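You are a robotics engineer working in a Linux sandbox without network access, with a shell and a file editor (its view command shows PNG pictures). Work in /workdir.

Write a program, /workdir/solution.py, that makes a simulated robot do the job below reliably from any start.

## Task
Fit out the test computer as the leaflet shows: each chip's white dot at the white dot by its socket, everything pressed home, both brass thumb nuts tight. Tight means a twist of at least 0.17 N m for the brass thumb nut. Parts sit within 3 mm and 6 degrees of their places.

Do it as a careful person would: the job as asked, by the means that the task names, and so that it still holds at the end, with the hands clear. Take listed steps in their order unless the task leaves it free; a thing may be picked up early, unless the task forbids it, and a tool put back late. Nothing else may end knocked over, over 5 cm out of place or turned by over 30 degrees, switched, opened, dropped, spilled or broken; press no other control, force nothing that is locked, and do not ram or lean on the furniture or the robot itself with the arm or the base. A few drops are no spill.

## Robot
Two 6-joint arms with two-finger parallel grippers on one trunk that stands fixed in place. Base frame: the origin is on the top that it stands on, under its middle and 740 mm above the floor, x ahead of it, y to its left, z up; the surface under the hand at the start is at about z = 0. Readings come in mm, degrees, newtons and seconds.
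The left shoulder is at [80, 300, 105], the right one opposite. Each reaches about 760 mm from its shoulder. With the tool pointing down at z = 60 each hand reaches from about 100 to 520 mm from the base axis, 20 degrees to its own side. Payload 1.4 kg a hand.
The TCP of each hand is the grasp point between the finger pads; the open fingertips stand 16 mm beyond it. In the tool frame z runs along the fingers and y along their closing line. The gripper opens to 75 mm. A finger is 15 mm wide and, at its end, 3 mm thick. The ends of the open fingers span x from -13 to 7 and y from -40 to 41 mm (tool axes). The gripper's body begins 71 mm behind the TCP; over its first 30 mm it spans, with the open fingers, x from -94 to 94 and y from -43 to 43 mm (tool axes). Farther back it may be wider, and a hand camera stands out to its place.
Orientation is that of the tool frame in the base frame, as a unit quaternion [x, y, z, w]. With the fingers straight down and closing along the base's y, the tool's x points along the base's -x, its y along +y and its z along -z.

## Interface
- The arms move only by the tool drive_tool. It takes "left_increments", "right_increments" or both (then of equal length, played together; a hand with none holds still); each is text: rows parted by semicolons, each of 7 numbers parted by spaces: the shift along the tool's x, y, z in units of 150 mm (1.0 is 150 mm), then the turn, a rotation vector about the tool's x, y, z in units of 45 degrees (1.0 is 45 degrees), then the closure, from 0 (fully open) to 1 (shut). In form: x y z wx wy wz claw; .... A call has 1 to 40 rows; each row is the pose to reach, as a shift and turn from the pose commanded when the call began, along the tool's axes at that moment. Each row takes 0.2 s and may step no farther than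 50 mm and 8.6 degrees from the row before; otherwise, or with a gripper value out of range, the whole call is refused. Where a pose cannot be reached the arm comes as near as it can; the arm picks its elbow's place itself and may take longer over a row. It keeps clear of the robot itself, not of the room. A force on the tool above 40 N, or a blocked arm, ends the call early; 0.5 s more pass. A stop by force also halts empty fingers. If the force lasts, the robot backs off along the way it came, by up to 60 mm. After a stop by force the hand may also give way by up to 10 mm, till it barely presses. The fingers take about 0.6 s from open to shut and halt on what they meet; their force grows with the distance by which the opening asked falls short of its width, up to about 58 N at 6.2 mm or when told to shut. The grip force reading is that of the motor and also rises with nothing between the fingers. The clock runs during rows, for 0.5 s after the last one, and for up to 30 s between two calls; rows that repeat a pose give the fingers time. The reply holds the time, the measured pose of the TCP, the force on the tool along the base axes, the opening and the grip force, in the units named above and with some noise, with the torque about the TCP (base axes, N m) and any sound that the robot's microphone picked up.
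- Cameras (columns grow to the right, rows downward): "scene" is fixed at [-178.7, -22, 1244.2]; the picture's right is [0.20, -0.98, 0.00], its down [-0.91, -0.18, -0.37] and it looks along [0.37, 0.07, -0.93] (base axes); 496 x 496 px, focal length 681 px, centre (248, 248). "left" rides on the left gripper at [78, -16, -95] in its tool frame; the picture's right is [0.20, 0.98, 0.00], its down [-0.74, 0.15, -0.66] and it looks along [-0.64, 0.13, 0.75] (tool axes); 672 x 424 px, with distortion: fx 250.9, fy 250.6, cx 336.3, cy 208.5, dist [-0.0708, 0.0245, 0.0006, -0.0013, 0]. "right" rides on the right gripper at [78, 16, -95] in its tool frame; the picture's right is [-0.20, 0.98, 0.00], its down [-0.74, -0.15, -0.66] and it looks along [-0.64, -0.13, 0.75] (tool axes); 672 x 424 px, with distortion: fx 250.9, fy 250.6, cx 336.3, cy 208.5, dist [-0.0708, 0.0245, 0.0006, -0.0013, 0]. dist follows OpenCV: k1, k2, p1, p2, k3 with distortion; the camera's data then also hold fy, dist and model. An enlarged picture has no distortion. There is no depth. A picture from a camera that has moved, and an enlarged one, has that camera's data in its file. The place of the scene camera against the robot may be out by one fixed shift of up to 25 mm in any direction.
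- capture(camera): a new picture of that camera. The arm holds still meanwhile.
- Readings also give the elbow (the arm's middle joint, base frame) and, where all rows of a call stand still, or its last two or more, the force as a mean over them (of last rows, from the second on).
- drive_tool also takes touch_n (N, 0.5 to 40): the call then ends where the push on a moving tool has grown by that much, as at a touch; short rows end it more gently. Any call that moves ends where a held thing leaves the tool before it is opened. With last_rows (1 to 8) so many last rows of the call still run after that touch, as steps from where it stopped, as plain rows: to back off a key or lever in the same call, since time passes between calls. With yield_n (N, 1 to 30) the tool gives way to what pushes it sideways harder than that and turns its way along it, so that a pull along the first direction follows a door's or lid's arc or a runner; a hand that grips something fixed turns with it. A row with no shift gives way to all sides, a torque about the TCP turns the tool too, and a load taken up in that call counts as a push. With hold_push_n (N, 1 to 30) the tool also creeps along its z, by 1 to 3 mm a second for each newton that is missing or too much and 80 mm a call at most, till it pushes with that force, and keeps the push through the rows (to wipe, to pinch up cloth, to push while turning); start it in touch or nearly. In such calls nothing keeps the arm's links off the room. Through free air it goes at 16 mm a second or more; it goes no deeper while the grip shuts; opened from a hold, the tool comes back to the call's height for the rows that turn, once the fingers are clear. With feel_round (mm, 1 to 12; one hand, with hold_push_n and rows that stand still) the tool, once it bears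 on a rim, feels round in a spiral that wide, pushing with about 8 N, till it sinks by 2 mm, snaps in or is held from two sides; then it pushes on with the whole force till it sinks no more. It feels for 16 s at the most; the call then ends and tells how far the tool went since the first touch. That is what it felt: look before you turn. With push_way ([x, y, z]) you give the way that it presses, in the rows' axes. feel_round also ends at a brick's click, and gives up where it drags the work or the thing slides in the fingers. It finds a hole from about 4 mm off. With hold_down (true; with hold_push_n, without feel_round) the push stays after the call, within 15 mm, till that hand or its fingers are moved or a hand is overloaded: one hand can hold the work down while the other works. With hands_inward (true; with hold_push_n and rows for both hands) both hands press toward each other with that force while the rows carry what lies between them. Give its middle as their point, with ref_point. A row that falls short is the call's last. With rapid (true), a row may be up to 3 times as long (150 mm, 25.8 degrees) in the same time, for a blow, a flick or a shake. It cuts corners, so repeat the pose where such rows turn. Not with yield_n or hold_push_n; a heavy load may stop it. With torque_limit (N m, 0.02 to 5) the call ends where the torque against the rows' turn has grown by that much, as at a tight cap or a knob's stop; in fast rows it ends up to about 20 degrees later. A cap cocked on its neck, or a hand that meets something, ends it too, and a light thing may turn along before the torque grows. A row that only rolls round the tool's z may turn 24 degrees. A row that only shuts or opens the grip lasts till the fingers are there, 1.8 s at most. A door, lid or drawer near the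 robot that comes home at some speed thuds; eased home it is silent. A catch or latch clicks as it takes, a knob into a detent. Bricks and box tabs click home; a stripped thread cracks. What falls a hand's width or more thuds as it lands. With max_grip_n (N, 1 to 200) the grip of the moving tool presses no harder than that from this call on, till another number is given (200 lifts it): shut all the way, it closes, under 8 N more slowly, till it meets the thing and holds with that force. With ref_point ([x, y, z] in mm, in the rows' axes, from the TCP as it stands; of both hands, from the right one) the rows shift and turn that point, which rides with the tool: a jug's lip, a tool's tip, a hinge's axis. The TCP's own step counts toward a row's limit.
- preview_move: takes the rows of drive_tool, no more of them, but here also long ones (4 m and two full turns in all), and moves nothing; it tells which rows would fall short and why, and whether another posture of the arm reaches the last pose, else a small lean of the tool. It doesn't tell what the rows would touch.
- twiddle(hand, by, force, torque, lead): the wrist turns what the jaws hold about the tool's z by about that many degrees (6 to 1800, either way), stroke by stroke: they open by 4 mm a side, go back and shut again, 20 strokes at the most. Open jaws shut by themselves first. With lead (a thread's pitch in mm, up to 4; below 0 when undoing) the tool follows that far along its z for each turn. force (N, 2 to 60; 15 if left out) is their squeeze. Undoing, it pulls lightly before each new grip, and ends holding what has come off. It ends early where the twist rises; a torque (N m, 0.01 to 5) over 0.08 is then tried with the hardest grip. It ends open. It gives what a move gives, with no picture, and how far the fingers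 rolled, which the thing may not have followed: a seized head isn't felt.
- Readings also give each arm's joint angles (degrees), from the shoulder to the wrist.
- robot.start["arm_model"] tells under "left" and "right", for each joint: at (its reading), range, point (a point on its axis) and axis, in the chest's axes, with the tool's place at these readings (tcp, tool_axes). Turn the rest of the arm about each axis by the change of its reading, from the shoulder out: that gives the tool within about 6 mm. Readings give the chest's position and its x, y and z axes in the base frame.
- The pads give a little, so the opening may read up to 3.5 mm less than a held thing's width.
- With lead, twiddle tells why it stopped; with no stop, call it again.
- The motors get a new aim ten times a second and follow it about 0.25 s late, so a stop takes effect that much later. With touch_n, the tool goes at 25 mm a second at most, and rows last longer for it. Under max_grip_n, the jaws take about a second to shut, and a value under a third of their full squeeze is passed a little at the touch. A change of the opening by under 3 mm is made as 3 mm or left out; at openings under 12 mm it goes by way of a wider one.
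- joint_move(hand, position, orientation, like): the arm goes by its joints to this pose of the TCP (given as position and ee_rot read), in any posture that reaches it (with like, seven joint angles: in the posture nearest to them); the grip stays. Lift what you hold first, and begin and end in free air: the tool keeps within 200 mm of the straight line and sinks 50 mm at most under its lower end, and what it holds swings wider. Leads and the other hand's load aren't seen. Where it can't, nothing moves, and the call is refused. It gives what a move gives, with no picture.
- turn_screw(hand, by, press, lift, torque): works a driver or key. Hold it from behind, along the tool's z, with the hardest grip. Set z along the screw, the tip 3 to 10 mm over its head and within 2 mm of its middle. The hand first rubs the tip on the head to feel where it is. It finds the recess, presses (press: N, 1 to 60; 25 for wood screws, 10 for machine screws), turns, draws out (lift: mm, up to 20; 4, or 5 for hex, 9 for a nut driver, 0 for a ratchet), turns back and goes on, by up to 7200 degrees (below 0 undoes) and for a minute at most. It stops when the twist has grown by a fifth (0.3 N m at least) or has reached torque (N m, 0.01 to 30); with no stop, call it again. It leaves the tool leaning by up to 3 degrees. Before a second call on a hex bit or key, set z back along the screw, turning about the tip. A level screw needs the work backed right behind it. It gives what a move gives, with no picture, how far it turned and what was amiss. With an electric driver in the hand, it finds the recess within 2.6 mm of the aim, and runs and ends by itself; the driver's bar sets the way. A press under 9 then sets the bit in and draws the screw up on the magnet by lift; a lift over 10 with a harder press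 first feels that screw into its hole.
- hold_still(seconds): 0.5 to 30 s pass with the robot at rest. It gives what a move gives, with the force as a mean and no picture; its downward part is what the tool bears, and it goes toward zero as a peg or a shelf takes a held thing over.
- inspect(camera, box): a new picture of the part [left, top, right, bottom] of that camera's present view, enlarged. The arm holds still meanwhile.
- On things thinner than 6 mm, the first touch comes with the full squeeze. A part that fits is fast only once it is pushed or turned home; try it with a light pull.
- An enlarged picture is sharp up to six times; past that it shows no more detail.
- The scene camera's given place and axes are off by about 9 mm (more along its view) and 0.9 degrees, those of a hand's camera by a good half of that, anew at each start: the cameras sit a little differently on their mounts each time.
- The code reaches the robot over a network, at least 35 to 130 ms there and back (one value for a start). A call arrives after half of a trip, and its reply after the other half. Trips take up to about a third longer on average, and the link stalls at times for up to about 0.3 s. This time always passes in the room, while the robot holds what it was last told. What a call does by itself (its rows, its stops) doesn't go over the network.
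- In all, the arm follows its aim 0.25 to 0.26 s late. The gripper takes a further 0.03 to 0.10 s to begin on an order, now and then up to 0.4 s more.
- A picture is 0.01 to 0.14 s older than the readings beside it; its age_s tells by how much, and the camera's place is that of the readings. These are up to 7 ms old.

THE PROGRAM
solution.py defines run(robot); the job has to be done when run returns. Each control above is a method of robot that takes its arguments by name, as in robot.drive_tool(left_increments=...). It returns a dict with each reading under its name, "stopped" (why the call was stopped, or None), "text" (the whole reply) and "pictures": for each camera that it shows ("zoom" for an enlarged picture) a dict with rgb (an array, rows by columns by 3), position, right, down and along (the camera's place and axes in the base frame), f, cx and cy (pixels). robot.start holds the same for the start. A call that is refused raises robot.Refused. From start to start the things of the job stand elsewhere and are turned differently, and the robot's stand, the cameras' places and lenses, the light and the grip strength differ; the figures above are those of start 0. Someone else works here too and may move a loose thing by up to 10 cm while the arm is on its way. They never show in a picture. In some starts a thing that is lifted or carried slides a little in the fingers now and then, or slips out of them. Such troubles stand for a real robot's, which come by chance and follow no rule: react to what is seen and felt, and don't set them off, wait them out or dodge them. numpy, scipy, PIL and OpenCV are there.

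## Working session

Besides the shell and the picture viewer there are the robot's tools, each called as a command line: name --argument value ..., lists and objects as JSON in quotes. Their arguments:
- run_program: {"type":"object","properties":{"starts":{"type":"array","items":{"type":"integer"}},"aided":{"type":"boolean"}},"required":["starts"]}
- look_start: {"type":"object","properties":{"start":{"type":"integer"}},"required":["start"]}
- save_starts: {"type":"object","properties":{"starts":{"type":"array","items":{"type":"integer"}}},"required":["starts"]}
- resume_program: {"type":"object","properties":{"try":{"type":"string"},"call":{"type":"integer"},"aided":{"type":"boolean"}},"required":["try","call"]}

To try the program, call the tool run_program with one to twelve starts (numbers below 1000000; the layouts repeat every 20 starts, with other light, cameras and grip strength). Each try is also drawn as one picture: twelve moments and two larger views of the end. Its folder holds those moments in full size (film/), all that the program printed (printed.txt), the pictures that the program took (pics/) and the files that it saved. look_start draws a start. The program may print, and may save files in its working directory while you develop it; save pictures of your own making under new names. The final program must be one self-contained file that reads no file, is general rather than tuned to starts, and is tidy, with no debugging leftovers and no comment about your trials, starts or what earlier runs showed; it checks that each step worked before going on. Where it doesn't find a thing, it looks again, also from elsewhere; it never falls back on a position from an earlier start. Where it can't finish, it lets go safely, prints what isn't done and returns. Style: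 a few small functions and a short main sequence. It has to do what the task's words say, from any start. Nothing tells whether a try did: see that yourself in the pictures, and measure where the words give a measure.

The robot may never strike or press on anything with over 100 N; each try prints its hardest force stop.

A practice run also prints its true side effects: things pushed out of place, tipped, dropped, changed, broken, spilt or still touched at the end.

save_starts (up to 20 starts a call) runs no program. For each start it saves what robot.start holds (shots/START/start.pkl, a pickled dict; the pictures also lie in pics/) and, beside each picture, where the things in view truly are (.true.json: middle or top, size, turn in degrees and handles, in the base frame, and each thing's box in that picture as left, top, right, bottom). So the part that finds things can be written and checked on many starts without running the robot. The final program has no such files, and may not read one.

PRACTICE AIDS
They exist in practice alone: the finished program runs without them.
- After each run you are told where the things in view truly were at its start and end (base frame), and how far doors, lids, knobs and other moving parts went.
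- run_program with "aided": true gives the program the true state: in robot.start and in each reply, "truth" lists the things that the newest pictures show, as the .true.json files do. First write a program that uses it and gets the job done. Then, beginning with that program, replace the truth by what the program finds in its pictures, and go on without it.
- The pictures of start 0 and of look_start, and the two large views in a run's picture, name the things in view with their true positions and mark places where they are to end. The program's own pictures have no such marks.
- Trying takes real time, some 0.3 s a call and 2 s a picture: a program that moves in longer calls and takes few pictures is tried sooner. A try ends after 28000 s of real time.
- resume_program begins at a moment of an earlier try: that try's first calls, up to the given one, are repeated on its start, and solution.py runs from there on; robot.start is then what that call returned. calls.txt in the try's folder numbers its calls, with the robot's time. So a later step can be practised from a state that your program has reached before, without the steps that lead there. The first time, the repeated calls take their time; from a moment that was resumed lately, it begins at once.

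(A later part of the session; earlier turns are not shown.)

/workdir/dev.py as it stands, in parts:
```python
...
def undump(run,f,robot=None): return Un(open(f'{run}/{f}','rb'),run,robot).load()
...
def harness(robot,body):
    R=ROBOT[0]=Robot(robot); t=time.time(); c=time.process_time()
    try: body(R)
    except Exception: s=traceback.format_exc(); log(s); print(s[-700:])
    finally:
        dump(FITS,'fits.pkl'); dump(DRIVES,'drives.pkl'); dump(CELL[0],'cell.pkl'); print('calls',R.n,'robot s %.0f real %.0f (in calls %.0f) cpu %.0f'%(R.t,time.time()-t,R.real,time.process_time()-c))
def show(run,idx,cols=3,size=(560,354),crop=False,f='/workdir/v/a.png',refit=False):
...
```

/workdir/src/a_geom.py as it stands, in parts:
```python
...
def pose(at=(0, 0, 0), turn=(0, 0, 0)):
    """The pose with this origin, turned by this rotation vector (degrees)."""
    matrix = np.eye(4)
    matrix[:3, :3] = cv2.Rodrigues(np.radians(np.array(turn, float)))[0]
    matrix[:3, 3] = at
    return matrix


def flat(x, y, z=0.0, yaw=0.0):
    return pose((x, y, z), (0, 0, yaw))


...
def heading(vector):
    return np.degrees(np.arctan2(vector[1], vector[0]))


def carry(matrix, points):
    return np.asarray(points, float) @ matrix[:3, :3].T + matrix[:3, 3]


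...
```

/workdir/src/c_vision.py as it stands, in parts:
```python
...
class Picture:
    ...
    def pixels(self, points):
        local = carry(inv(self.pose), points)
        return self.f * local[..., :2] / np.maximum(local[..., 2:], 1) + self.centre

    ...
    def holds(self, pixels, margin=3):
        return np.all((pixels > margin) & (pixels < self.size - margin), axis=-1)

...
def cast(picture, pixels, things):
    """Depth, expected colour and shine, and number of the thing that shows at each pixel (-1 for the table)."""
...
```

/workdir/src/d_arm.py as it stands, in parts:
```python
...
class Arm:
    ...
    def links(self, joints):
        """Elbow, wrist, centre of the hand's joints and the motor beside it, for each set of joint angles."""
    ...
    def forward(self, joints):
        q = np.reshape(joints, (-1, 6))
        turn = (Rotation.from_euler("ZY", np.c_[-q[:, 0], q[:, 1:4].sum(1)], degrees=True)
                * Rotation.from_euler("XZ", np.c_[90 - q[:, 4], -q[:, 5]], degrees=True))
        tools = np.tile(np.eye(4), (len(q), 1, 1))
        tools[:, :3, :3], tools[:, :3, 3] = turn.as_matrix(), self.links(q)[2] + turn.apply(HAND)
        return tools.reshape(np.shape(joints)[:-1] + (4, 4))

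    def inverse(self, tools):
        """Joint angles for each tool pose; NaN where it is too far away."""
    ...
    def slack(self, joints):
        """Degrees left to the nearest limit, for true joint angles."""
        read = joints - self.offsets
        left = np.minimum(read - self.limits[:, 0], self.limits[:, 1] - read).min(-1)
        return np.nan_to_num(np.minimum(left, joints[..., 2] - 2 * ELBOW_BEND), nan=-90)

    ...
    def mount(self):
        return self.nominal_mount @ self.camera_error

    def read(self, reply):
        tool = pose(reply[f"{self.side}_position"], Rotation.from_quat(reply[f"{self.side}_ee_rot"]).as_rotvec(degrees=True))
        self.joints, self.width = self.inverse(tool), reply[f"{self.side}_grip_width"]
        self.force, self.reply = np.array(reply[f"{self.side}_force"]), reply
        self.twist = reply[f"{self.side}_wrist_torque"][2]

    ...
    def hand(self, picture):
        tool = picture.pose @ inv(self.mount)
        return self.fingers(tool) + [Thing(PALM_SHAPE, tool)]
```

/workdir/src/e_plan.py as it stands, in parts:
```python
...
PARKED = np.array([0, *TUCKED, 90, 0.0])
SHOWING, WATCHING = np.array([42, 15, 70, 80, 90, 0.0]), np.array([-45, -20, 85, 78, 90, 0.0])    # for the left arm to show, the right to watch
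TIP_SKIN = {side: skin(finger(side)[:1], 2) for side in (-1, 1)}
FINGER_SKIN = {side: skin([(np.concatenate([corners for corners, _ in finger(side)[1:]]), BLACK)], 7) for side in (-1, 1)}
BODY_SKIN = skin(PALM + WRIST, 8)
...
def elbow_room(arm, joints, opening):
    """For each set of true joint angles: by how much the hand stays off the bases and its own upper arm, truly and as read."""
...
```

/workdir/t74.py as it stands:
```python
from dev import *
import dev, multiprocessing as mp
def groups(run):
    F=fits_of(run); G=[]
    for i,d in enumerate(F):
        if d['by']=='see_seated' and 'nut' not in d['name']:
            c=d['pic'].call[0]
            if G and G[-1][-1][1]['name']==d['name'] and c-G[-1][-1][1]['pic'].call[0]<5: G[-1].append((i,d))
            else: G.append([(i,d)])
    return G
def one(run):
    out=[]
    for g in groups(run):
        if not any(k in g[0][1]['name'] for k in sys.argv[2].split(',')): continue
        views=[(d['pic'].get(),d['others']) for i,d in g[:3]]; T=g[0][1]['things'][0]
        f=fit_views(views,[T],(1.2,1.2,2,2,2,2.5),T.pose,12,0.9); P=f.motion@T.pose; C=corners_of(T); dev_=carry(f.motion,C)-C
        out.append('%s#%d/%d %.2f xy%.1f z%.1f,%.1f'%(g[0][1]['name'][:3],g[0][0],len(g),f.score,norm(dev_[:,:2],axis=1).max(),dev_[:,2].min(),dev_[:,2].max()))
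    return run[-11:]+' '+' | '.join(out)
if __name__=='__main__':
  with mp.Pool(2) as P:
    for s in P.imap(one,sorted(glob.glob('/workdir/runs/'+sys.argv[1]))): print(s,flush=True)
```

```bash
cd /workdir && OMP_NUM_THREADS=1 OPENBLAS_NUM_THREADS=1 timeout 280 python t74.py '06[34]_*' proc,vid,ROM,clock,fuse | sed 's/#[0-9]*//g; s/ | /|/g' ;  OMP_NUM_THREADS=1 OPENBLAS_NUM_THREADS=1 timeout 290 python t74.py '064_start[129][1278]' mem,card,bar | sed 's/#[0-9]*//g; s/ | /|/g'
```

```text
063_start22 pro/2 0.92 xy0.4 z-0.6,0.0|vid/2 0.98 xy0.4 z-0.8,0.0|ROM/2 0.97 xy0.1 z-0.4,0.0|ROM/2 0.97 xy0.3 z-0.1,0.3|clo/2 0.97 xy0.2 z-0.9,-0.1|fus/2 0.76 xy0.5 z-0.2,0.0|fus/2 0.82 xy0.3 z0.1,0.5
063_start24 pro/3 0.95 xy0.3 z-0.7,0.1|vid/2 0.98 xy0.3 z-0.8,-0.1|ROM/2 0.99 xy0.2 z-0.5,0.1|ROM/2 0.96 xy0.1 z-0.2,-0.0|clo/2 0.78 xy0.3 z-0.5,-0.0|fus/2 0.76 xy0.3 z0.2,0.4|fus/2 0.83 xy0.7 z-0.5,0.4
063_start25 pro/3 0.96 xy0.8 z-0.7,-0.2|vid/2 0.98 xy0.4 z-0.8,0.1|ROM/2 0.98 xy0.1 z-0.5,0.1|ROM/2 1.00 xy0.2 z-0.6,0.0|clo/2 0.87 xy0.7 z-0.7,0.3|fus/2 0.76 xy0.4 z0.5,0.9|fus/2 0.90 xy0.5 z0.1,0.6
063_start28 pro/2 0.92 xy0.3 z-0.7,-0.1|vid/2 1.00 xy0.4 z-0.8,0.1|ROM/2 0.97 xy0.3 z-0.5,0.2|ROM/2 0.93 xy0.2 z-0.6,-0.1|clo/2 0.99 xy0.2 z-0.4,0.3|fus/2 0.87 xy0.4 z0.0,0.5|fus/2 0.74 xy1.1 z-0.1,0.7
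064_start10 pro/2 0.86 xy1.3 z-0.4,0.6|vid/2 1.00 xy0.2 z-0.7,0.1|ROM/2 0.84 xy0.2 z-0.5,-0.0
064_start11 pro/2 0.90 xy0.2 z-0.6,0.0|vid/2 0.98 xy0.3 z-0.6,0.2|ROM/2 0.97 xy0.3 z-0.4,0.2|ROM/2 0.94 xy0.2 z-0.4,0.2|clo/2 0.86 xy0.7 z-0.7,0.1|fus/2 0.78 xy0.8 z0.4,0.9|fus/2 0.87 xy0.4 z0.2,0.7
064_start12 pro/2 0.90 xy0.2 z-0.4,-0.0|vid/2 0.98 xy0.3 z-0.7,0.0|ROM/2 0.99 xy0.2 z-0.6,0.1|ROM/2 0.95 xy0.4 z-0.6,-0.1|clo/2 0.88 xy0.3 z-0.6,-0.0|fus/2 0.78 xy0.9 z0.2,0.8|fus/2 0.82 xy0.4 z-0.2,-0.0
064_start13 pro/3 0.89 xy1.9 z-0.3,1.1|vid/2 0.99 xy0.2 z-0.7,0.1|ROM/2 0.93 xy0.2 z-0.4,0.1|ROM/2 0.95 xy0.3 z-0.3,0.0|clo/2 0.93 xy0.2 z-0.3,-0.1|fus/2 0.85 xy0.7 z-0.0,0.6|fus/2 0.89 xy0.3 z0.2,0.5
064_start14 pro/2 0.92 xy0.1 z-0.6,-0.1|vid/2 0.99 xy0.2 z-0.7,-0.0|ROM/2 0.96 xy0.1 z-0.4,0.0|ROM/2 0.96 xy0.1 z-0.4,0.1|clo/2 0.93 xy0.6 z-0.8,0.0|fus/2 0.84 xy0.3 z0.0,0.3|fus/2 0.83 xy1.2 z-0.4,-0.2
064_start15 pro/2 0.85 xy0.4 z-0.4,0.4|vid/2 0.95 xy0.3 z-0.7,0.2|ROM/2 0.97 xy0.3 z-0.6,0.1|ROM/2 0.94 xy0.3 z-0.2,0.1|clo/2 0.90 xy0.3 z-0.8,0.2|fus/2 0.88 xy0.8 z1.4,1.6|fus/2 0.80 xy1.3 z0.4,0.5
064_start16 pro/2 0.85 xy0.4 z-0.3,0.3|vid/2 0.98 xy0.7 z-1.0,-0.1|ROM/2 0.96 xy0.2 z-0.5,0.1|ROM/2 0.94 xy0.2 z-0.4,-0.0|clo/2 0.85 xy0.5 z-0.8,-0.0|fus/2 0.83 xy0.6 z-0.1,0.1
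064_start17 pro/2 0.90 xy0.5 z-0.3,0.0|vid/2 0.94 xy0.2 z-0.7,0.0|ROM/2 0.95 xy0.1 z-0.4,0.1|ROM/2 0.95 xy0.2 z-0.4,0.0|clo/2 0.95 xy0.5 z-0.8,0.0|fus/2 0.85 xy0.6 z0.3,0.8|fus/2 0.86 xy0.3 z0.2,0.3
064_start18 pro/2 0.91 xy0.6 z-0.2,0.0|vid/2 0.99 xy0.3 z-0.7,0.0|ROM/2 0.94 xy0.1 z-0.5,-0.0|ROM/2 0.90 xy0.8 z0.2,0.5|clo/2 1.00 xy0.2 z-0.5,0.0|fus/2 0.84 xy0.6 z-0.8,0.1|fus/2 0.79 xy1.4 z0.0,0.4
064_start19 pro/2 0.92 xy0.6 z0.2,0.7|vid/2 0.99 xy0.5 z-0.7,0.3|ROM/2 0.99 xy0.2 z-0.3,0.5|ROM/2 0.98 xy0.3 z-0.4,0.4|clo/3 0.77 xy0.2 z-0.6,-0.3|fus/3 0.78 xy0.8 z0.0,1.1|fus/2 0.81 xy1.1 z-1.1,-1.0|fus/2 0.87 xy0.5 z0.5,0.8
064_start28 pro/4 0.88 xy5.4 z2.7,3.4|pro/2 0.86 xy4.7 z2.9,4.0|vid/2 0.99 xy0.2 z-0.7,0.0|ROM/2 0.98 xy0.1 z-0.5,0.1|ROM/2 0.93 xy0.2 z-0.2,-0.0|clo/2 0.97 xy0.7 z-1.0,-0.2|fus/2 0.90 xy0.4 z0.2,0.3|fus/2 0.83 xy1.8 z-0.6,0.3|fus/2 0.83 xy0.5 z-0.1,0.5
/064_start9 pro/2 0.84 xy0.3 z-0.3,0.1|vid/2 0.97 xy0.3 z-0.7,0.1|ROM/2 0.99 xy0.2 z-0.5,0.2|ROM/2 0.99 xy0.3 z-0.4,0.2|clo/2 0.87 xy0.5 z-0.6,0.2|fus/2 0.73 xy0.3 z0.3,0.4|fus/2 0.83 xy0.3 z0.1,0.4
064_start11 mem/2 0.67 xy0.8 z0.1,0.4|mem/2 0.60 xy0.6 z-0.4,0.4|mem/2 0.66 xy0.6 z0.3,0.5|mem/2 0.64 xy0.4 z0.3,0.5|red/2 0.78 xy0.4 z0.2,0.8|yel/3 0.76 xy0.6 z-0.5,-0.4|blu/3 0.70 xy0.7 z-0.5,-0.1|cla/3 0.69 xy1.3 z-1.3,0.2
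064_start12 mem/2 0.72 xy0.5 z0.0,0.7|mem/2 0.76 xy0.6 z0.2,0.4|mem/2 0.71 xy0.6 z0.1,0.2|mem/2 0.67 xy1.1 z-0.2,0.4|red/2 0.74 xy0.3 z0.1,0.1|yel/2 0.78 xy1.0 z-0.1,0.3|blu/2 0.65 xy1.0 z-0.7,-0.3|cla/2 0.77 xy1.0 z-0.2,0.4
064_start17 mem/2 0.72 xy1.0 z-0.1,0.6|mem/2 0.67 xy1.0 z-0.2,0.5|mem/2 0.68 xy0.4 z0.2,0.3|mem/2 0.72 xy0.7 z0.3,0.6|red/2 0.75 xy0.7 z-0.9,-0.3|yel/2 0.66 xy0.5 z-0.1,0.1|blu/3 0.72 xy0.8 z-0.9,-0.3|cla/3 0.75 xy0.5 z-0.7,0.8
064_start18 
064_start28 mem/2 0.68 xy0.6 z-0.1,0.7|mem/2 0.70 xy0.4 z0.3,0.5|mem/2 0.66 xy0.4 z0.4,0.5|mem/2 0.66 xy0.4 z0.6,0.8|red/2 0.86 xy0.5 z-0.4,-0.1|yel/2 0.76 xy0.3 z-0.1,-0.0|blu/3 0.67 xy1.2 z-0.9,-0.6|cla/2 0.68 xy1.2 z0.5,2.1
```

```bash
cd /workdir && cat > t75.py <<'EOF'
from dev import *
cell=undump('/workdir/runs/064_start12','cell.pkl'); L,R=cell.arms
for a in cell.arms: a.offsets=np.zeros(6); a.camera_error=np.eye(4)
print('limits',L.limits.tolist()); print('parked tcp',R.forward(PARKED)[:3,3],'cam',(R.forward(PARKED)@R.mount)[:3,3])
def body(arm,q,op=75):
    T=arm.forward(q); e,w,c,m=arm.links(q); s=np.array([arm.foot.real,arm.foot.imag,105])
    P=np.r_[BODY_SKIN,*[np.r_[TIP_SKIN[k],FINGER_SKIN[k]]+(0,k*op/2,0) for k in(-1,1)]][::3]
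    return carry(T,P),np.r_[np.linspace(s,e,8),np.linspace(e,w,8),[c,m]]
def clear(q,v):
    h,b=body(L,q,25); H,B=body(R,v)
    from scipy.spatial import cKDTree as K
    d=lambda a,b:K(a).query(b)[0].min()
    return min(d(h,H),d(h,B)-42,d(b,H)-42,d(b,B)-84)
def report(q,v):
    T=L.forward(q); C=R.forward(v)@R.mount; X=carry(T,(0,0,15)); l=carry(inv(C),X); ray=(X-C[:3,3]); dist=norm(ray); ray/=dist
    return 'tcp %s dist %.0f off-line %.0f dip %.0f img(%.0f,%.0f) clear %.0f/%.0f slack %.0f %.0f room %.0f %.0f'%(T[:3,3].round(),dist,np.degrees(np.arccos(abs(ray@T[:3,1]))),np.degrees(-np.arcsin(ray[2])),np.degrees(np.arctan(l[0]/l[2])),np.degrees(np.arctan(l[1]/l[2])),clear(q,v),min(clear(q,u) for u in np.linspace(PARKED,v,8)),L.slack(q),R.slack(v),elbow_room(L,q[None],25)[0],elbow_room(R,v[None],75)[0])
print(report(SHOWING,WATCHING))
out=[]
for x,y,z,dist,up,side,dip in itertools.product((250,300,340),(30,-20,-60),(240,290,330),(215,),(16,24),(0,),(0,10)):
    X=np.array([x,y,z]); b=heading(X-(60,-300,0))
    for db in (-20,0,20):
        ray=(flat(0,0,0,b+db)@pose(turn=(0,dip,0)))[:3,0]
        T=flat(x,y,z+15,b+db-90)@pose(turn=(0,180,0)); q=L.inverse(T)
        s=R.mount[:3,:3]@(0,-np.sin(np.radians(up)),np.cos(np.radians(up)))
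        V=flat(0,0,0,b+db)@pose(turn=(0,180+dip-49+up,0)); V=flat(0,0,0,b+db-heading(V[:3,:3]@s))@V; V[:3,3]=X-dist*(V[:3,:3]@s)-V[:3,:3]@R.mount[:3,3]; v=R.inverse(V)
        if L.slack(q)>8 and R.slack(v)>5 and elbow_room(R,v[None],75)[0]>15 and elbow_room(L,q[None],25)[0]>15: out.append((min(clear(q,u) for u in np.linspace(PARKED,v,5)),q,v))
out.sort(key=lambda o:-o[0]); print(len(out))
for c,q,v in out[:14]: print(q.round(),v.round(),report(q,v))
EOF
python t75.py
```

```text
limits [[-148.0, 173.0], [-88.0, 118.0], [2.0, 175.0], [-88.0, 88.0], [2.0, 178.0], [-118.0, 118.0]]
parked tcp [ 325.11 -300.    310.04] cam [ 203.12 -283.57  321.83]
tcp [318.  68. 198.] dist 359 off-line 24 dip 23 img(15,-13) clear 128/120 slack 8 10 room 122 114
0
```

```bash
cd /workdir && python - <<'EOF'
s=open('t75.py').read()
s=s[:s.index('out=[]')]+'''
out=[]; pic=R.lens
for sw,(up,el),pi,ix,iy,dist in itertools.product((-70,-55,-40,-25,-10),((-20,85),(-20,100),(-5,85),(-5,100),(-30,100)),(50,65,80),(-32,0,32),(-25,-12),(230,)):
    v=np.array([sw,up,el,pi,90,0.]); V=R.forward(v); C=V@R.mount; ray=C[:3,:3]@(np.tan(np.radians(ix)),np.tan(np.radians(iy)),1); ray/=norm(ray); X=C[:3,3]+dist*ray
    if X[2]<230 or ray[2]<-.3: continue
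    for sg,tilt in itertools.product((1,-1),(0,-20)):
        y=sg*ray; z=np.array([0,0,-1.]); z-=y*(y@z); z/=norm(z); T=np.eye(4); T[:3,:3]=np.c_[np.cross(y,z),y,z]; T=T@pose(turn=(0,tilt,0)); T[:3,3]=X-15*T[:3,2]; q=L.inverse(T)
        if not L.slack(q)>8 or elbow_room(L,q[None],25)[0]<15 or q[2]<55: continue
        pts=carry(T,list(itertools.product((-50,0,50),(0,),(-35,0,30,70)))); pic.pose=C; R.width=40; px=pic.pixels(pts)
        hid=np.mean((cast(pic,px,R.hand(pic))[2]>=0)|~pic.holds(px))
        if hid==0: out.append((min(clear(q,u) for u in np.linspace(PARKED,v,5)),q,v))
out.sort(key=lambda o:-o[0]); print(len(out))
for c,q,v in out[:16]: print(q.round(),v.round(),report(q,v))
'''
open('t75.py','w').write(s)
EOF
python t75.py
```

```text
limits [[-148.0, 173.0], [-88.0, 118.0], [2.0, 175.0], [-88.0, 88.0], [2.0, 178.0], [-118.0, 118.0]]
parked tcp [ 325.11 -300.    310.04] cam [ 203.12 -283.57  321.83]
tcp [318.  68. 198.] dist 359 off-line 24 dip 23 img(15,-13) clear 128/120 slack 8 10 room 122 114
0
```

```bash
cd /workdir; ls; wc -l src/*.py; cat src/a_geom.py src/b_models.py
```

```text
BF.pkl
FY.pkl
__pycache__
ba.py
ba_board.py
ba_finger.py
boards.pkl
build.py
cal6.pkl
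chk.py
core.py
cs.sh
dev.py
diag.py
e1.py
e2.py
e3.py
e4.py
e5.py
e6.py
e7.py
e8.py
e9.py
ed.py
f1.txt
f2.txt
feas.py
kin.py
lab.py
lg.py
mont.py
montage.py
o1.py
old
pics
res.sh
runs
s.sh
shots
solution.py
src
start0
summ.py
t1.py
t10.py
t11.py
t12.py
t13.py
t14.py
t15.py
t16.py
t17.py
t18.py
t19.py
t2.py
t20.py
t21.py
t22.py
t23.py
t24.py
t25.py
t26.py
t27.py
t28.py
t29.py
t3.py
t30.py
t31.py
t32.py
t33.py
t34.py
t35.py
t36.py
t37.py
t38.py
t39.py
t4.py
t40.py
t41.py
t42.py
t43.py
t44.py
t45.py
t46.py
t47.py
t48.py
t49.py
t5.py
t50.py
t51.py
t52.py
t53.py
t54.py
t55.py
t56.py
t57.py
t58.py
t59.py
t6.py
t60.py
t61.py
t62.py
t63.py
t64.py
t65.py
t66.py
t7.py
t70.py
t71.py
t72.py
t73.py
t74.py
t75.py
t8.py
t9.py
truths.py
v
x_views.py
   118 src/a_geom.py
   142 src/b_models.py
   256 src/c_vision.py
   198 src/d_arm.py
   135 src/e_plan.py
   171 src/f_cell.py
   223 src/g_survey.py
   331 src/h_handle.py
   215 src/i_seat.py
   136 src/j_main.py
  1925 total
"""Fits out the test computer: chips, fuses, heat sink, memory, cards, clamp bar and thumb nuts.

Every thing is a small set of coloured convex solids. Poses are found by laying the edges of these
solids over a picture; the same fits calibrate the arms and steer each part into its seat.
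Lengths are in mm; poses are 4 x 4 matrices in the base frame, with the table top at z = 0.
"""
import contextlib
import functools
import itertools
from collections import Counter
from dataclasses import dataclass

import cv2
import numpy as np
from numpy.linalg import inv, norm
from scipy.optimize import least_squares
from scipy.spatial import ConvexHull
from scipy.spatial.transform import Rotation


# ---------------------------------------------------------------- poses

def pose(at=(0, 0, 0), turn=(0, 0, 0)):
    """The pose with this origin, turned by this rotation vector (degrees)."""
    matrix = np.eye(4)
    matrix[:3, :3] = cv2.Rodrigues(np.radians(np.array(turn, float)))[0]
    matrix[:3, 3] = at
    return matrix


def flat(x, y, z=0.0, yaw=0.0):
    return pose((x, y, z), (0, 0, yaw))


def turn_of(matrix):
    return Rotation.from_matrix(matrix[:3, :3]).as_rotvec(degrees=True)


def heading(vector):
    return np.degrees(np.arctan2(vector[1], vector[0]))


def carry(matrix, points):
    return np.asarray(points, float) @ matrix[:3, :3].T + matrix[:3, 3]


def between(a, b, share):
    step = inv(a) @ b
    return a @ pose(share * step[:3, 3], share * turn_of(step))


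def raised(matrix, height):
    return flat(0, 0, height) @ matrix


def gap(a, b):
    """Shift and turn from pose a to pose b, along the base axes."""
    return np.r_[b[:3, 3] - a[:3, 3], turn_of(b @ inv(a))]


def nudged(matrix, step):
    """The pose shifted and turned about its own origin, along the base axes."""
    moved = pose(turn=step[3:]) @ matrix
    moved[:3, 3] = matrix[:3, 3] + step[:3]
    return moved


# ---------------------------------------------------------------- shapes

def box(x, y, low, high, length, width, paint):
    return np.array([(x + i * length / 2, y + j * width / 2, z)
                     for i in (-1, 1) for j in (-1, 1) for z in (low, high)]), paint


def drum(x, y, low, high, across, paint, sides=16):
    angles = np.arange(sides) * 2 * np.pi / sides
    return np.array([(x + across / 2 * np.cos(a), y + across / 2 * np.sin(a), z)
                     for a in angles for z in (low, high)]), paint


class Shape:
    """Convex solids, held as their planes and as points along their edges."""

    def __init__(self, solids, spacing=1.0):
        self.corners = [corners for corners, _ in solids]
        self.paints = np.array([paint for _, paint in solids], float)
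        self.bounds = np.array([(c.min(0), c.max(0)) for c in self.corners])
        self.planes, samples = [], []
        for index, corners in enumerate(self.corners):
            hull = ConvexHull(corners)
            self.planes.append(np.unique(hull.equations.round(5), axis=0))
            for facet, side in np.argwhere(hull.neighbors > np.arange(len(hull.neighbors))[:, None]):
                one, other = hull.equations[[facet, hull.neighbors[facet, side]]]
                if one[:3] @ other[:3] < 0.9999:
                    a, b = corners[np.delete(hull.simplices[facet], side)]
                    count = int(norm(b - a) / spacing + 0.6)
                    samples += [np.r_[a + (b - a) * (k + 0.5) / count, (b - a) / norm(b - a), one, other, index]
                                for k in range(count)]
        samples = np.random.default_rng(0).permutation(samples)
        self.points, self.tangents, self.faces = samples[:, :3], samples[:, 3:6], samples[:, 6:14].reshape(-1, 2, 4)
        self.owner = samples[:, 14].astype(int)


def skin(solids, spacing):
    """Points all over these solids, about that far apart."""
    points = []
    for corners, _ in solids:
        for a, b, c in corners[ConvexHull(corners).simplices]:
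            count = int(2 * max(norm(b - a), norm(c - a), norm(c - b)) / spacing) + 1
            points += [a + ((b - a) * i + (c - a) * j) / count for i in range(count + 1) for j in range(count + 1 - i)]
    points = np.array(points)
    return points[np.unique(np.rint(points / spacing), axis=0, return_index=True)[1]]


@dataclass(eq=False)
class Thing:
    shape: Shape
    pose: np.ndarray


# A paint is red, green, blue and shine. Shiny faces may look light or dark; vague ones give no edges.
TABLE, GREEN, BLACK, WHITE = (200, 190, 160, 0), (45, 125, 80, 0), (50, 50, 52, 0), (230, 228, 220, 0)
GREY, SLATE, MAUVE, PLUM = (165, 168, 172, 0), (85, 92, 105, 0), (108, 102, 106, 0), (108, 68, 96, 0)
RED, YELLOW, BLUE, VIOLET = (180, 50, 45, 0), (205, 165, 45, 0), (54, 78, 145, 0), (145, 60, 165, 0)
BRASS, STEEL, VAGUE = (170, 125, 40, 1), (170, 170, 168, 1), (np.nan, np.nan, np.nan, 0)

PCB = 13.6
SOCKETS = [(-88, -38, 53), (-16, -38, 53), (46, -38, 38), (97, -38, 38), (-92, -78, 33)]
POSTS = [(-55, 95), (-55, -3)]
BOARD = Shape(
    [box(0, 0, 12, PCB, 246, 202, GREEN), box(0, 0, 0, 8, 254, 210, SLATE)]
    + [box(x, y, PCB, 18.7, length, 19.4, BLACK) for x, y, length in SOCKETS]
    + [drum(x - length / 2 - 3.8, y, PCB, PCB + 0.1, 5.2, WHITE) for x, y, length in SOCKETS]
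    + [box(x, -76, PCB, 23, 22, 8, BLACK) for x in (-26, 16)]
    + [box(68, 14 + 24 * k, PCB, 21.5, 92.3, 7.6, WHITE) for k in range(4)]
    + [box(-55, 20 + 26 * k, PCB, 25.4, 78, 9, BLACK) for k in range(3)]
    + [box(-8, 20 + 26 * k, PCB, PCB + 0.1, 10, 8, colour) for k, colour in enumerate((BLUE, YELLOW, RED))]
    + [box(x, y, PCB, 16, 19, 6, BLACK) for x, y in
       ((-100, -12), (-18, -14), (14, -14), (52, -14), (92, -14), (56, -66), (56, -80))]
    + [drum(x, y, PCB, 25, 8, BLUE) for x, y in ((88, -68), (102, -68), (95, -82))]
    + [drum(*post, PCB, 86, 10, (120, 115, 35, 1), 6) for post in POSTS]
    + [drum(*post, 86, 101, 5.8, STEEL) for post in POSTS], 1.2)

WALL, LEAFLET, NEIGHBOUR = -420, 203, 385
ROOM = Shape([box(WALL - 200, 0, -1, 900, 400, 1600, WHITE), box(NEIGHBOUR + 300, 30, 0, 55, 600, 400, WHITE)]
             + [box(0, LEAFLET + 200 + 10 * k, 0, 19 * (k + 1), 440, 400, WHITE) for k in range(15)], 100)
STANDS = Shape([drum(0, 0, 0, 90, 96, BLACK), drum(0, 0, 0, 900, 56, BLACK)] + [box(58, y, 0, 3, 72, 200, BLACK) for y in (-300, 300)]
               + [drum(60, y, 0, 140, 84, BLACK) for y in (-300, 300)], 100)

# Cuts through a finger, from its tip up: z, front and back x, inner y, outer y at the front and at the back.
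FINGER_CUTS = [(16, 7, -5.4, 0, 2.9, 2.3), (-10.6, 6.8, -29.2, 0.8, 7.7, 2.3),
               (-49.9, 6.8, -65.7, 3.3, 24, 24), (-60, 5.1, -97, 4.7, 24.1, 24.1)]


def finger(side):
    cuts = [[(front, side * inner, z), (back, side * inner, z), (front, side * thick, z), (back, side * thin, z)]
            for z, front, back, inner, thick, thin in FINGER_CUTS]
    return [(np.array(low + high), BLACK) for low, high in zip(cuts, cuts[1:])]


PALM = [box(-42, 0, -100, -66, 106, 92, VAGUE)]
WRIST = [drum(-44, 0, -170, -100, 60, BLACK, 8), box(40, 0, -126, -112, 110, 44, BLACK), box(82, 0, -127, -82, 36, 68, BLACK)]
ROUNDING = pose((0.8, 0, 0.8))    # the hand's own camera sees the rounded fingertips this much short
FINGERS = {side: Shape(finger(side)) for side in (-1, 1)}
PALM_SHAPE = Shape([box(-42, 0, -100, -57, 112, 140, VAGUE)], 20)
CLUTTER = Shape([box(0, -60, 0, 28, 800, 520, GREY), box(255, 30, 0, 78, 210, 260, GREY)], 100)

TRAY = Shape([box(0, 4, 0, 6, 123, 201, GREY)] + [box(0, -71 + 45 * k, 6, 14, 120, 12.4, BLACK) for k in range(3)]
             + [box(x, 63, 6, 13, 22, 7, GREY) for x in (-28, 28)], 1.5)
RACK = Shape([box(0, 0, 0, 6, 124, 223, GREY)] + [box(0, -95 + 28 * k, 6, 15, 96, 8, GREY) for k in range(4)]
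             + [box(0, 25 + 34 * k, 6, 21, 108, 10, GREY) for k in range(3)], 1.5)


@dataclass(eq=False)
class Kind:
    """A kind of part, standing on z = 0; it is gripped across y."""
    name: str
    solids: list
    bite: float             # height of the fingertips when it is gripped
    depth: float = 0.0      # how far it sinks into its seat
    offsets: tuple = (0,)   # where along x it may be gripped
    turns: tuple = (0,)     # the ways round it may go
    push: float = 3.0       # the force that takes it home
    home: float = 1.0       # how far it may then seem to stand out

    def __post_init__(self):
        self.shape, self.skin = Shape(self.solids, 0.7), skin(self.solids, 2.5)
        self.height = self.shape.bounds[:, 1, 2].max()
        gripped = self.shape.bounds[self.shape.bounds[:, 1, 2] > self.bite, :, :2].reshape(-1, 2)
        (self.length, self.width), self.middle = np.ptp(gripped, axis=0), (gripped.min(0) + gripped.max(0)) / 2


def chip(name, length, top, paint, *marks):
    solids = [box(0, 0, 2.5, top, length, 13.7, paint), drum(3.4 - length / 2, 0, top, top + 0.05, 5.2, WHITE), *marks]
    pins = [box(0, y, 0, 6, length - 1.5, 1, VAGUE) for y in (-7.4, 7.4)]
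    return Kind(name, solids + pins, 3.4, 2.5, (0, -length / 5, length / 5), push=18, home=1.8)


def card(name, paint):
    chips = [box(x, -2.1, z - 4.4, z + 4.4, length, 2.6, VAGUE)
             for x, z, length in ((-26, 39, 34), (21, 39, 19), (-30, 23, 19), (-2, 23, 19), (28, 23, 24))]
    solids = [box(0, 0, 7.2, 68, 100, 1.6, paint), box(0, 0, 0, 7.2, 68, 1.6, VAGUE)]
    return Kind(name, solids + chips, 50, 7.2, (0, -15, 15, -30, 30), push=26, home=2.5)


def rounded(length, width, radius, height, paint):
    corners = [drum(i * (length / 2 - radius), j * (width / 2 - radius), 0, height, 2 * radius, paint)[0] for i in (-1, 1) for j in (-1, 1)]
    return np.concatenate(corners), paint


PROCESSOR, VIDEO = chip("processor", 50.6, 7.6, BLACK), chip("video chip", 50.6, 7.6, PLUM)
ROM = chip("ROM", 35.3, 7.6, MAUVE, drum(-4.1, 0, 7.6, 7.65, 7.5, (165, 180, 190, 0)))
CLOCK = chip("clock chip", 30.2, 12.6, BLUE)
CHIPS = PROCESSOR, VIDEO, ROM, CLOCK
FUSE = Kind("fuse", [box(0, 0, 6.4, 16.7, 4.1, 18, VIOLET), box(0, 0, 16.7, 18.7, 5.1, 19.1, VIOLET)]
            + [box(0, y, 0, 6.4, 0.7, 5.4, STEEL) for y in (-4.9, 4.9)], 15, 6.4, turns=(0, 180), push=20, home=2.4)
FUSE_HEAD = flat(0, 0, 17.7)
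LIE = pose((0, 0, 2.55), (0, -87.2, 0)) @ inv(FUSE_HEAD)
LYING_FUSE = Kind("fuse", [(carry(LIE, corners), paint) for corners, paint in FUSE.solids], 0.3)
SINK = Kind("heat sink", [box(0, 0, 3.7, 4.9, 53.7, 19, STEEL), box(0, 0, 0, 3.7, 53.8, 19.1, VAGUE)]
            + [box(0, 3.52 * (k - 2.5), 4.9, 12.9, 53.7, 1.4, STEEL) for k in range(6)], 3, 1.6, (0, -10, 10, -19, 19), (0, 180), 18, 1.2)
MEMORY = Kind("memory module", [box(0, 0, 5.2, 24.5, 89, 1.3, GREEN), box(0, 0, 0, 5.2, 74, 1.3, VAGUE)]
              + [box(10.64 * (k - 3.5), -1.9, 9.4, 22.4, 7.5, 2.5, BLACK) for k in range(8)], 13, 5.2, (0, -15, 15), push=22, home=2.5)
CARDS = card("red card", RED), card("yellow card", YELLOW), card("blue card", BLUE)
BAR = Kind("clamp bar", [rounded(118, 18, 4, 7.8, BLACK)] + [drum(x, 0, 7.8, 7.85, 7, (90, 85, 70, 1)) for x in (-49, 49)],
           1.5, 15, (0, -15, 15), (0, 180), home=4)
NUT = Kind("thumb nut", [drum(0, 0, 4.7, 13, 22.4, BRASS, 24), drum(0, 0, 0, 4.7, 11.4, BRASS), drum(0, 0, 13, 13.05, 6.4, (60, 45, 20, 1))],
           4.5, 7, turns=tuple(range(0, 360, 20)))

FUSE_PLACES = [flat(x, -76, 16.3, 90) for x in (-26, 16)]
# What goes where on the board, in the leaflet's order.
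SEATS = ([(kind, flat(x, y, 16.2)) for kind, (x, y, _) in zip((PROCESSOR, VIDEO, ROM, ROM, CLOCK), SOCKETS)]
         + [(FUSE, place) for place in FUSE_PLACES] + [(SINK, flat(-16, -38, 22.3))]
         + [(MEMORY, flat(68, 14 + 24 * k, 16.3)) for k in (3, 2, 1, 0)]
         + [(kind, flat(-55, 72 - 26 * k, 18.2)) for k, kind in enumerate(CARDS)]
         + [(BAR, flat(-55, 46, 86.4, 90))] + [(NUT, flat(*post, 94.2)) for post in POSTS])

# Where parts may stand in the holders.
STRIPS = [flat(x, -71 + 45 * k, 11.5, turn) for k in range(3) for x in (-36, -12, 12, 36) for turn in (0, 180)]
MEMORY_SLOTS = [pose((0, -95 + 28 * k, 7.5), (2, 0, 0)) for k in range(4)]
CARD_SLOTS = [pose((0, 25 + 34 * k, 7.5), (1.5, 0, 0)) for k in range(3)]
STOCK = {TRAY: list(itertools.product(CHIPS, STRIPS)),
         RACK: [*itertools.product([MEMORY], MEMORY_SLOTS), *itertools.product(CARDS, CARD_SLOTS)]}
PLAY = {TRAY: (5, 0.5, 0.1, 0.2, 0.2, 1), RACK: (0.7, 0.3, 0.1, 1, 0.1, 0.3)}
COVER = {TRAY: Shape([box(x, y, 14, 19, length, 16, VAGUE) for x, y, length in ((-40, -71, 36), (33, -71, 50), (-34, -26, 36), (34, -26, 30), (-8, 19, 50))], 20),
         RACK: Shape([(carry(slot, kind.shape.corners[0]), VAGUE) for kind, slot in STOCK[RACK]], 20)}


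@dataclass(eq=False)
class Part:
    kind: Kind
    pose: np.ndarray
    holder: Thing = None            # tray or rack, or the board once it is seated
    seen_from: np.ndarray = None    # the camera's place, as long as it has been seen from there only
    in_hand: np.ndarray = None
    grip: np.ndarray = None         # the tool's pose on it when it was last let go

    @property
    def shape(self):
        return self.kind.shape
```

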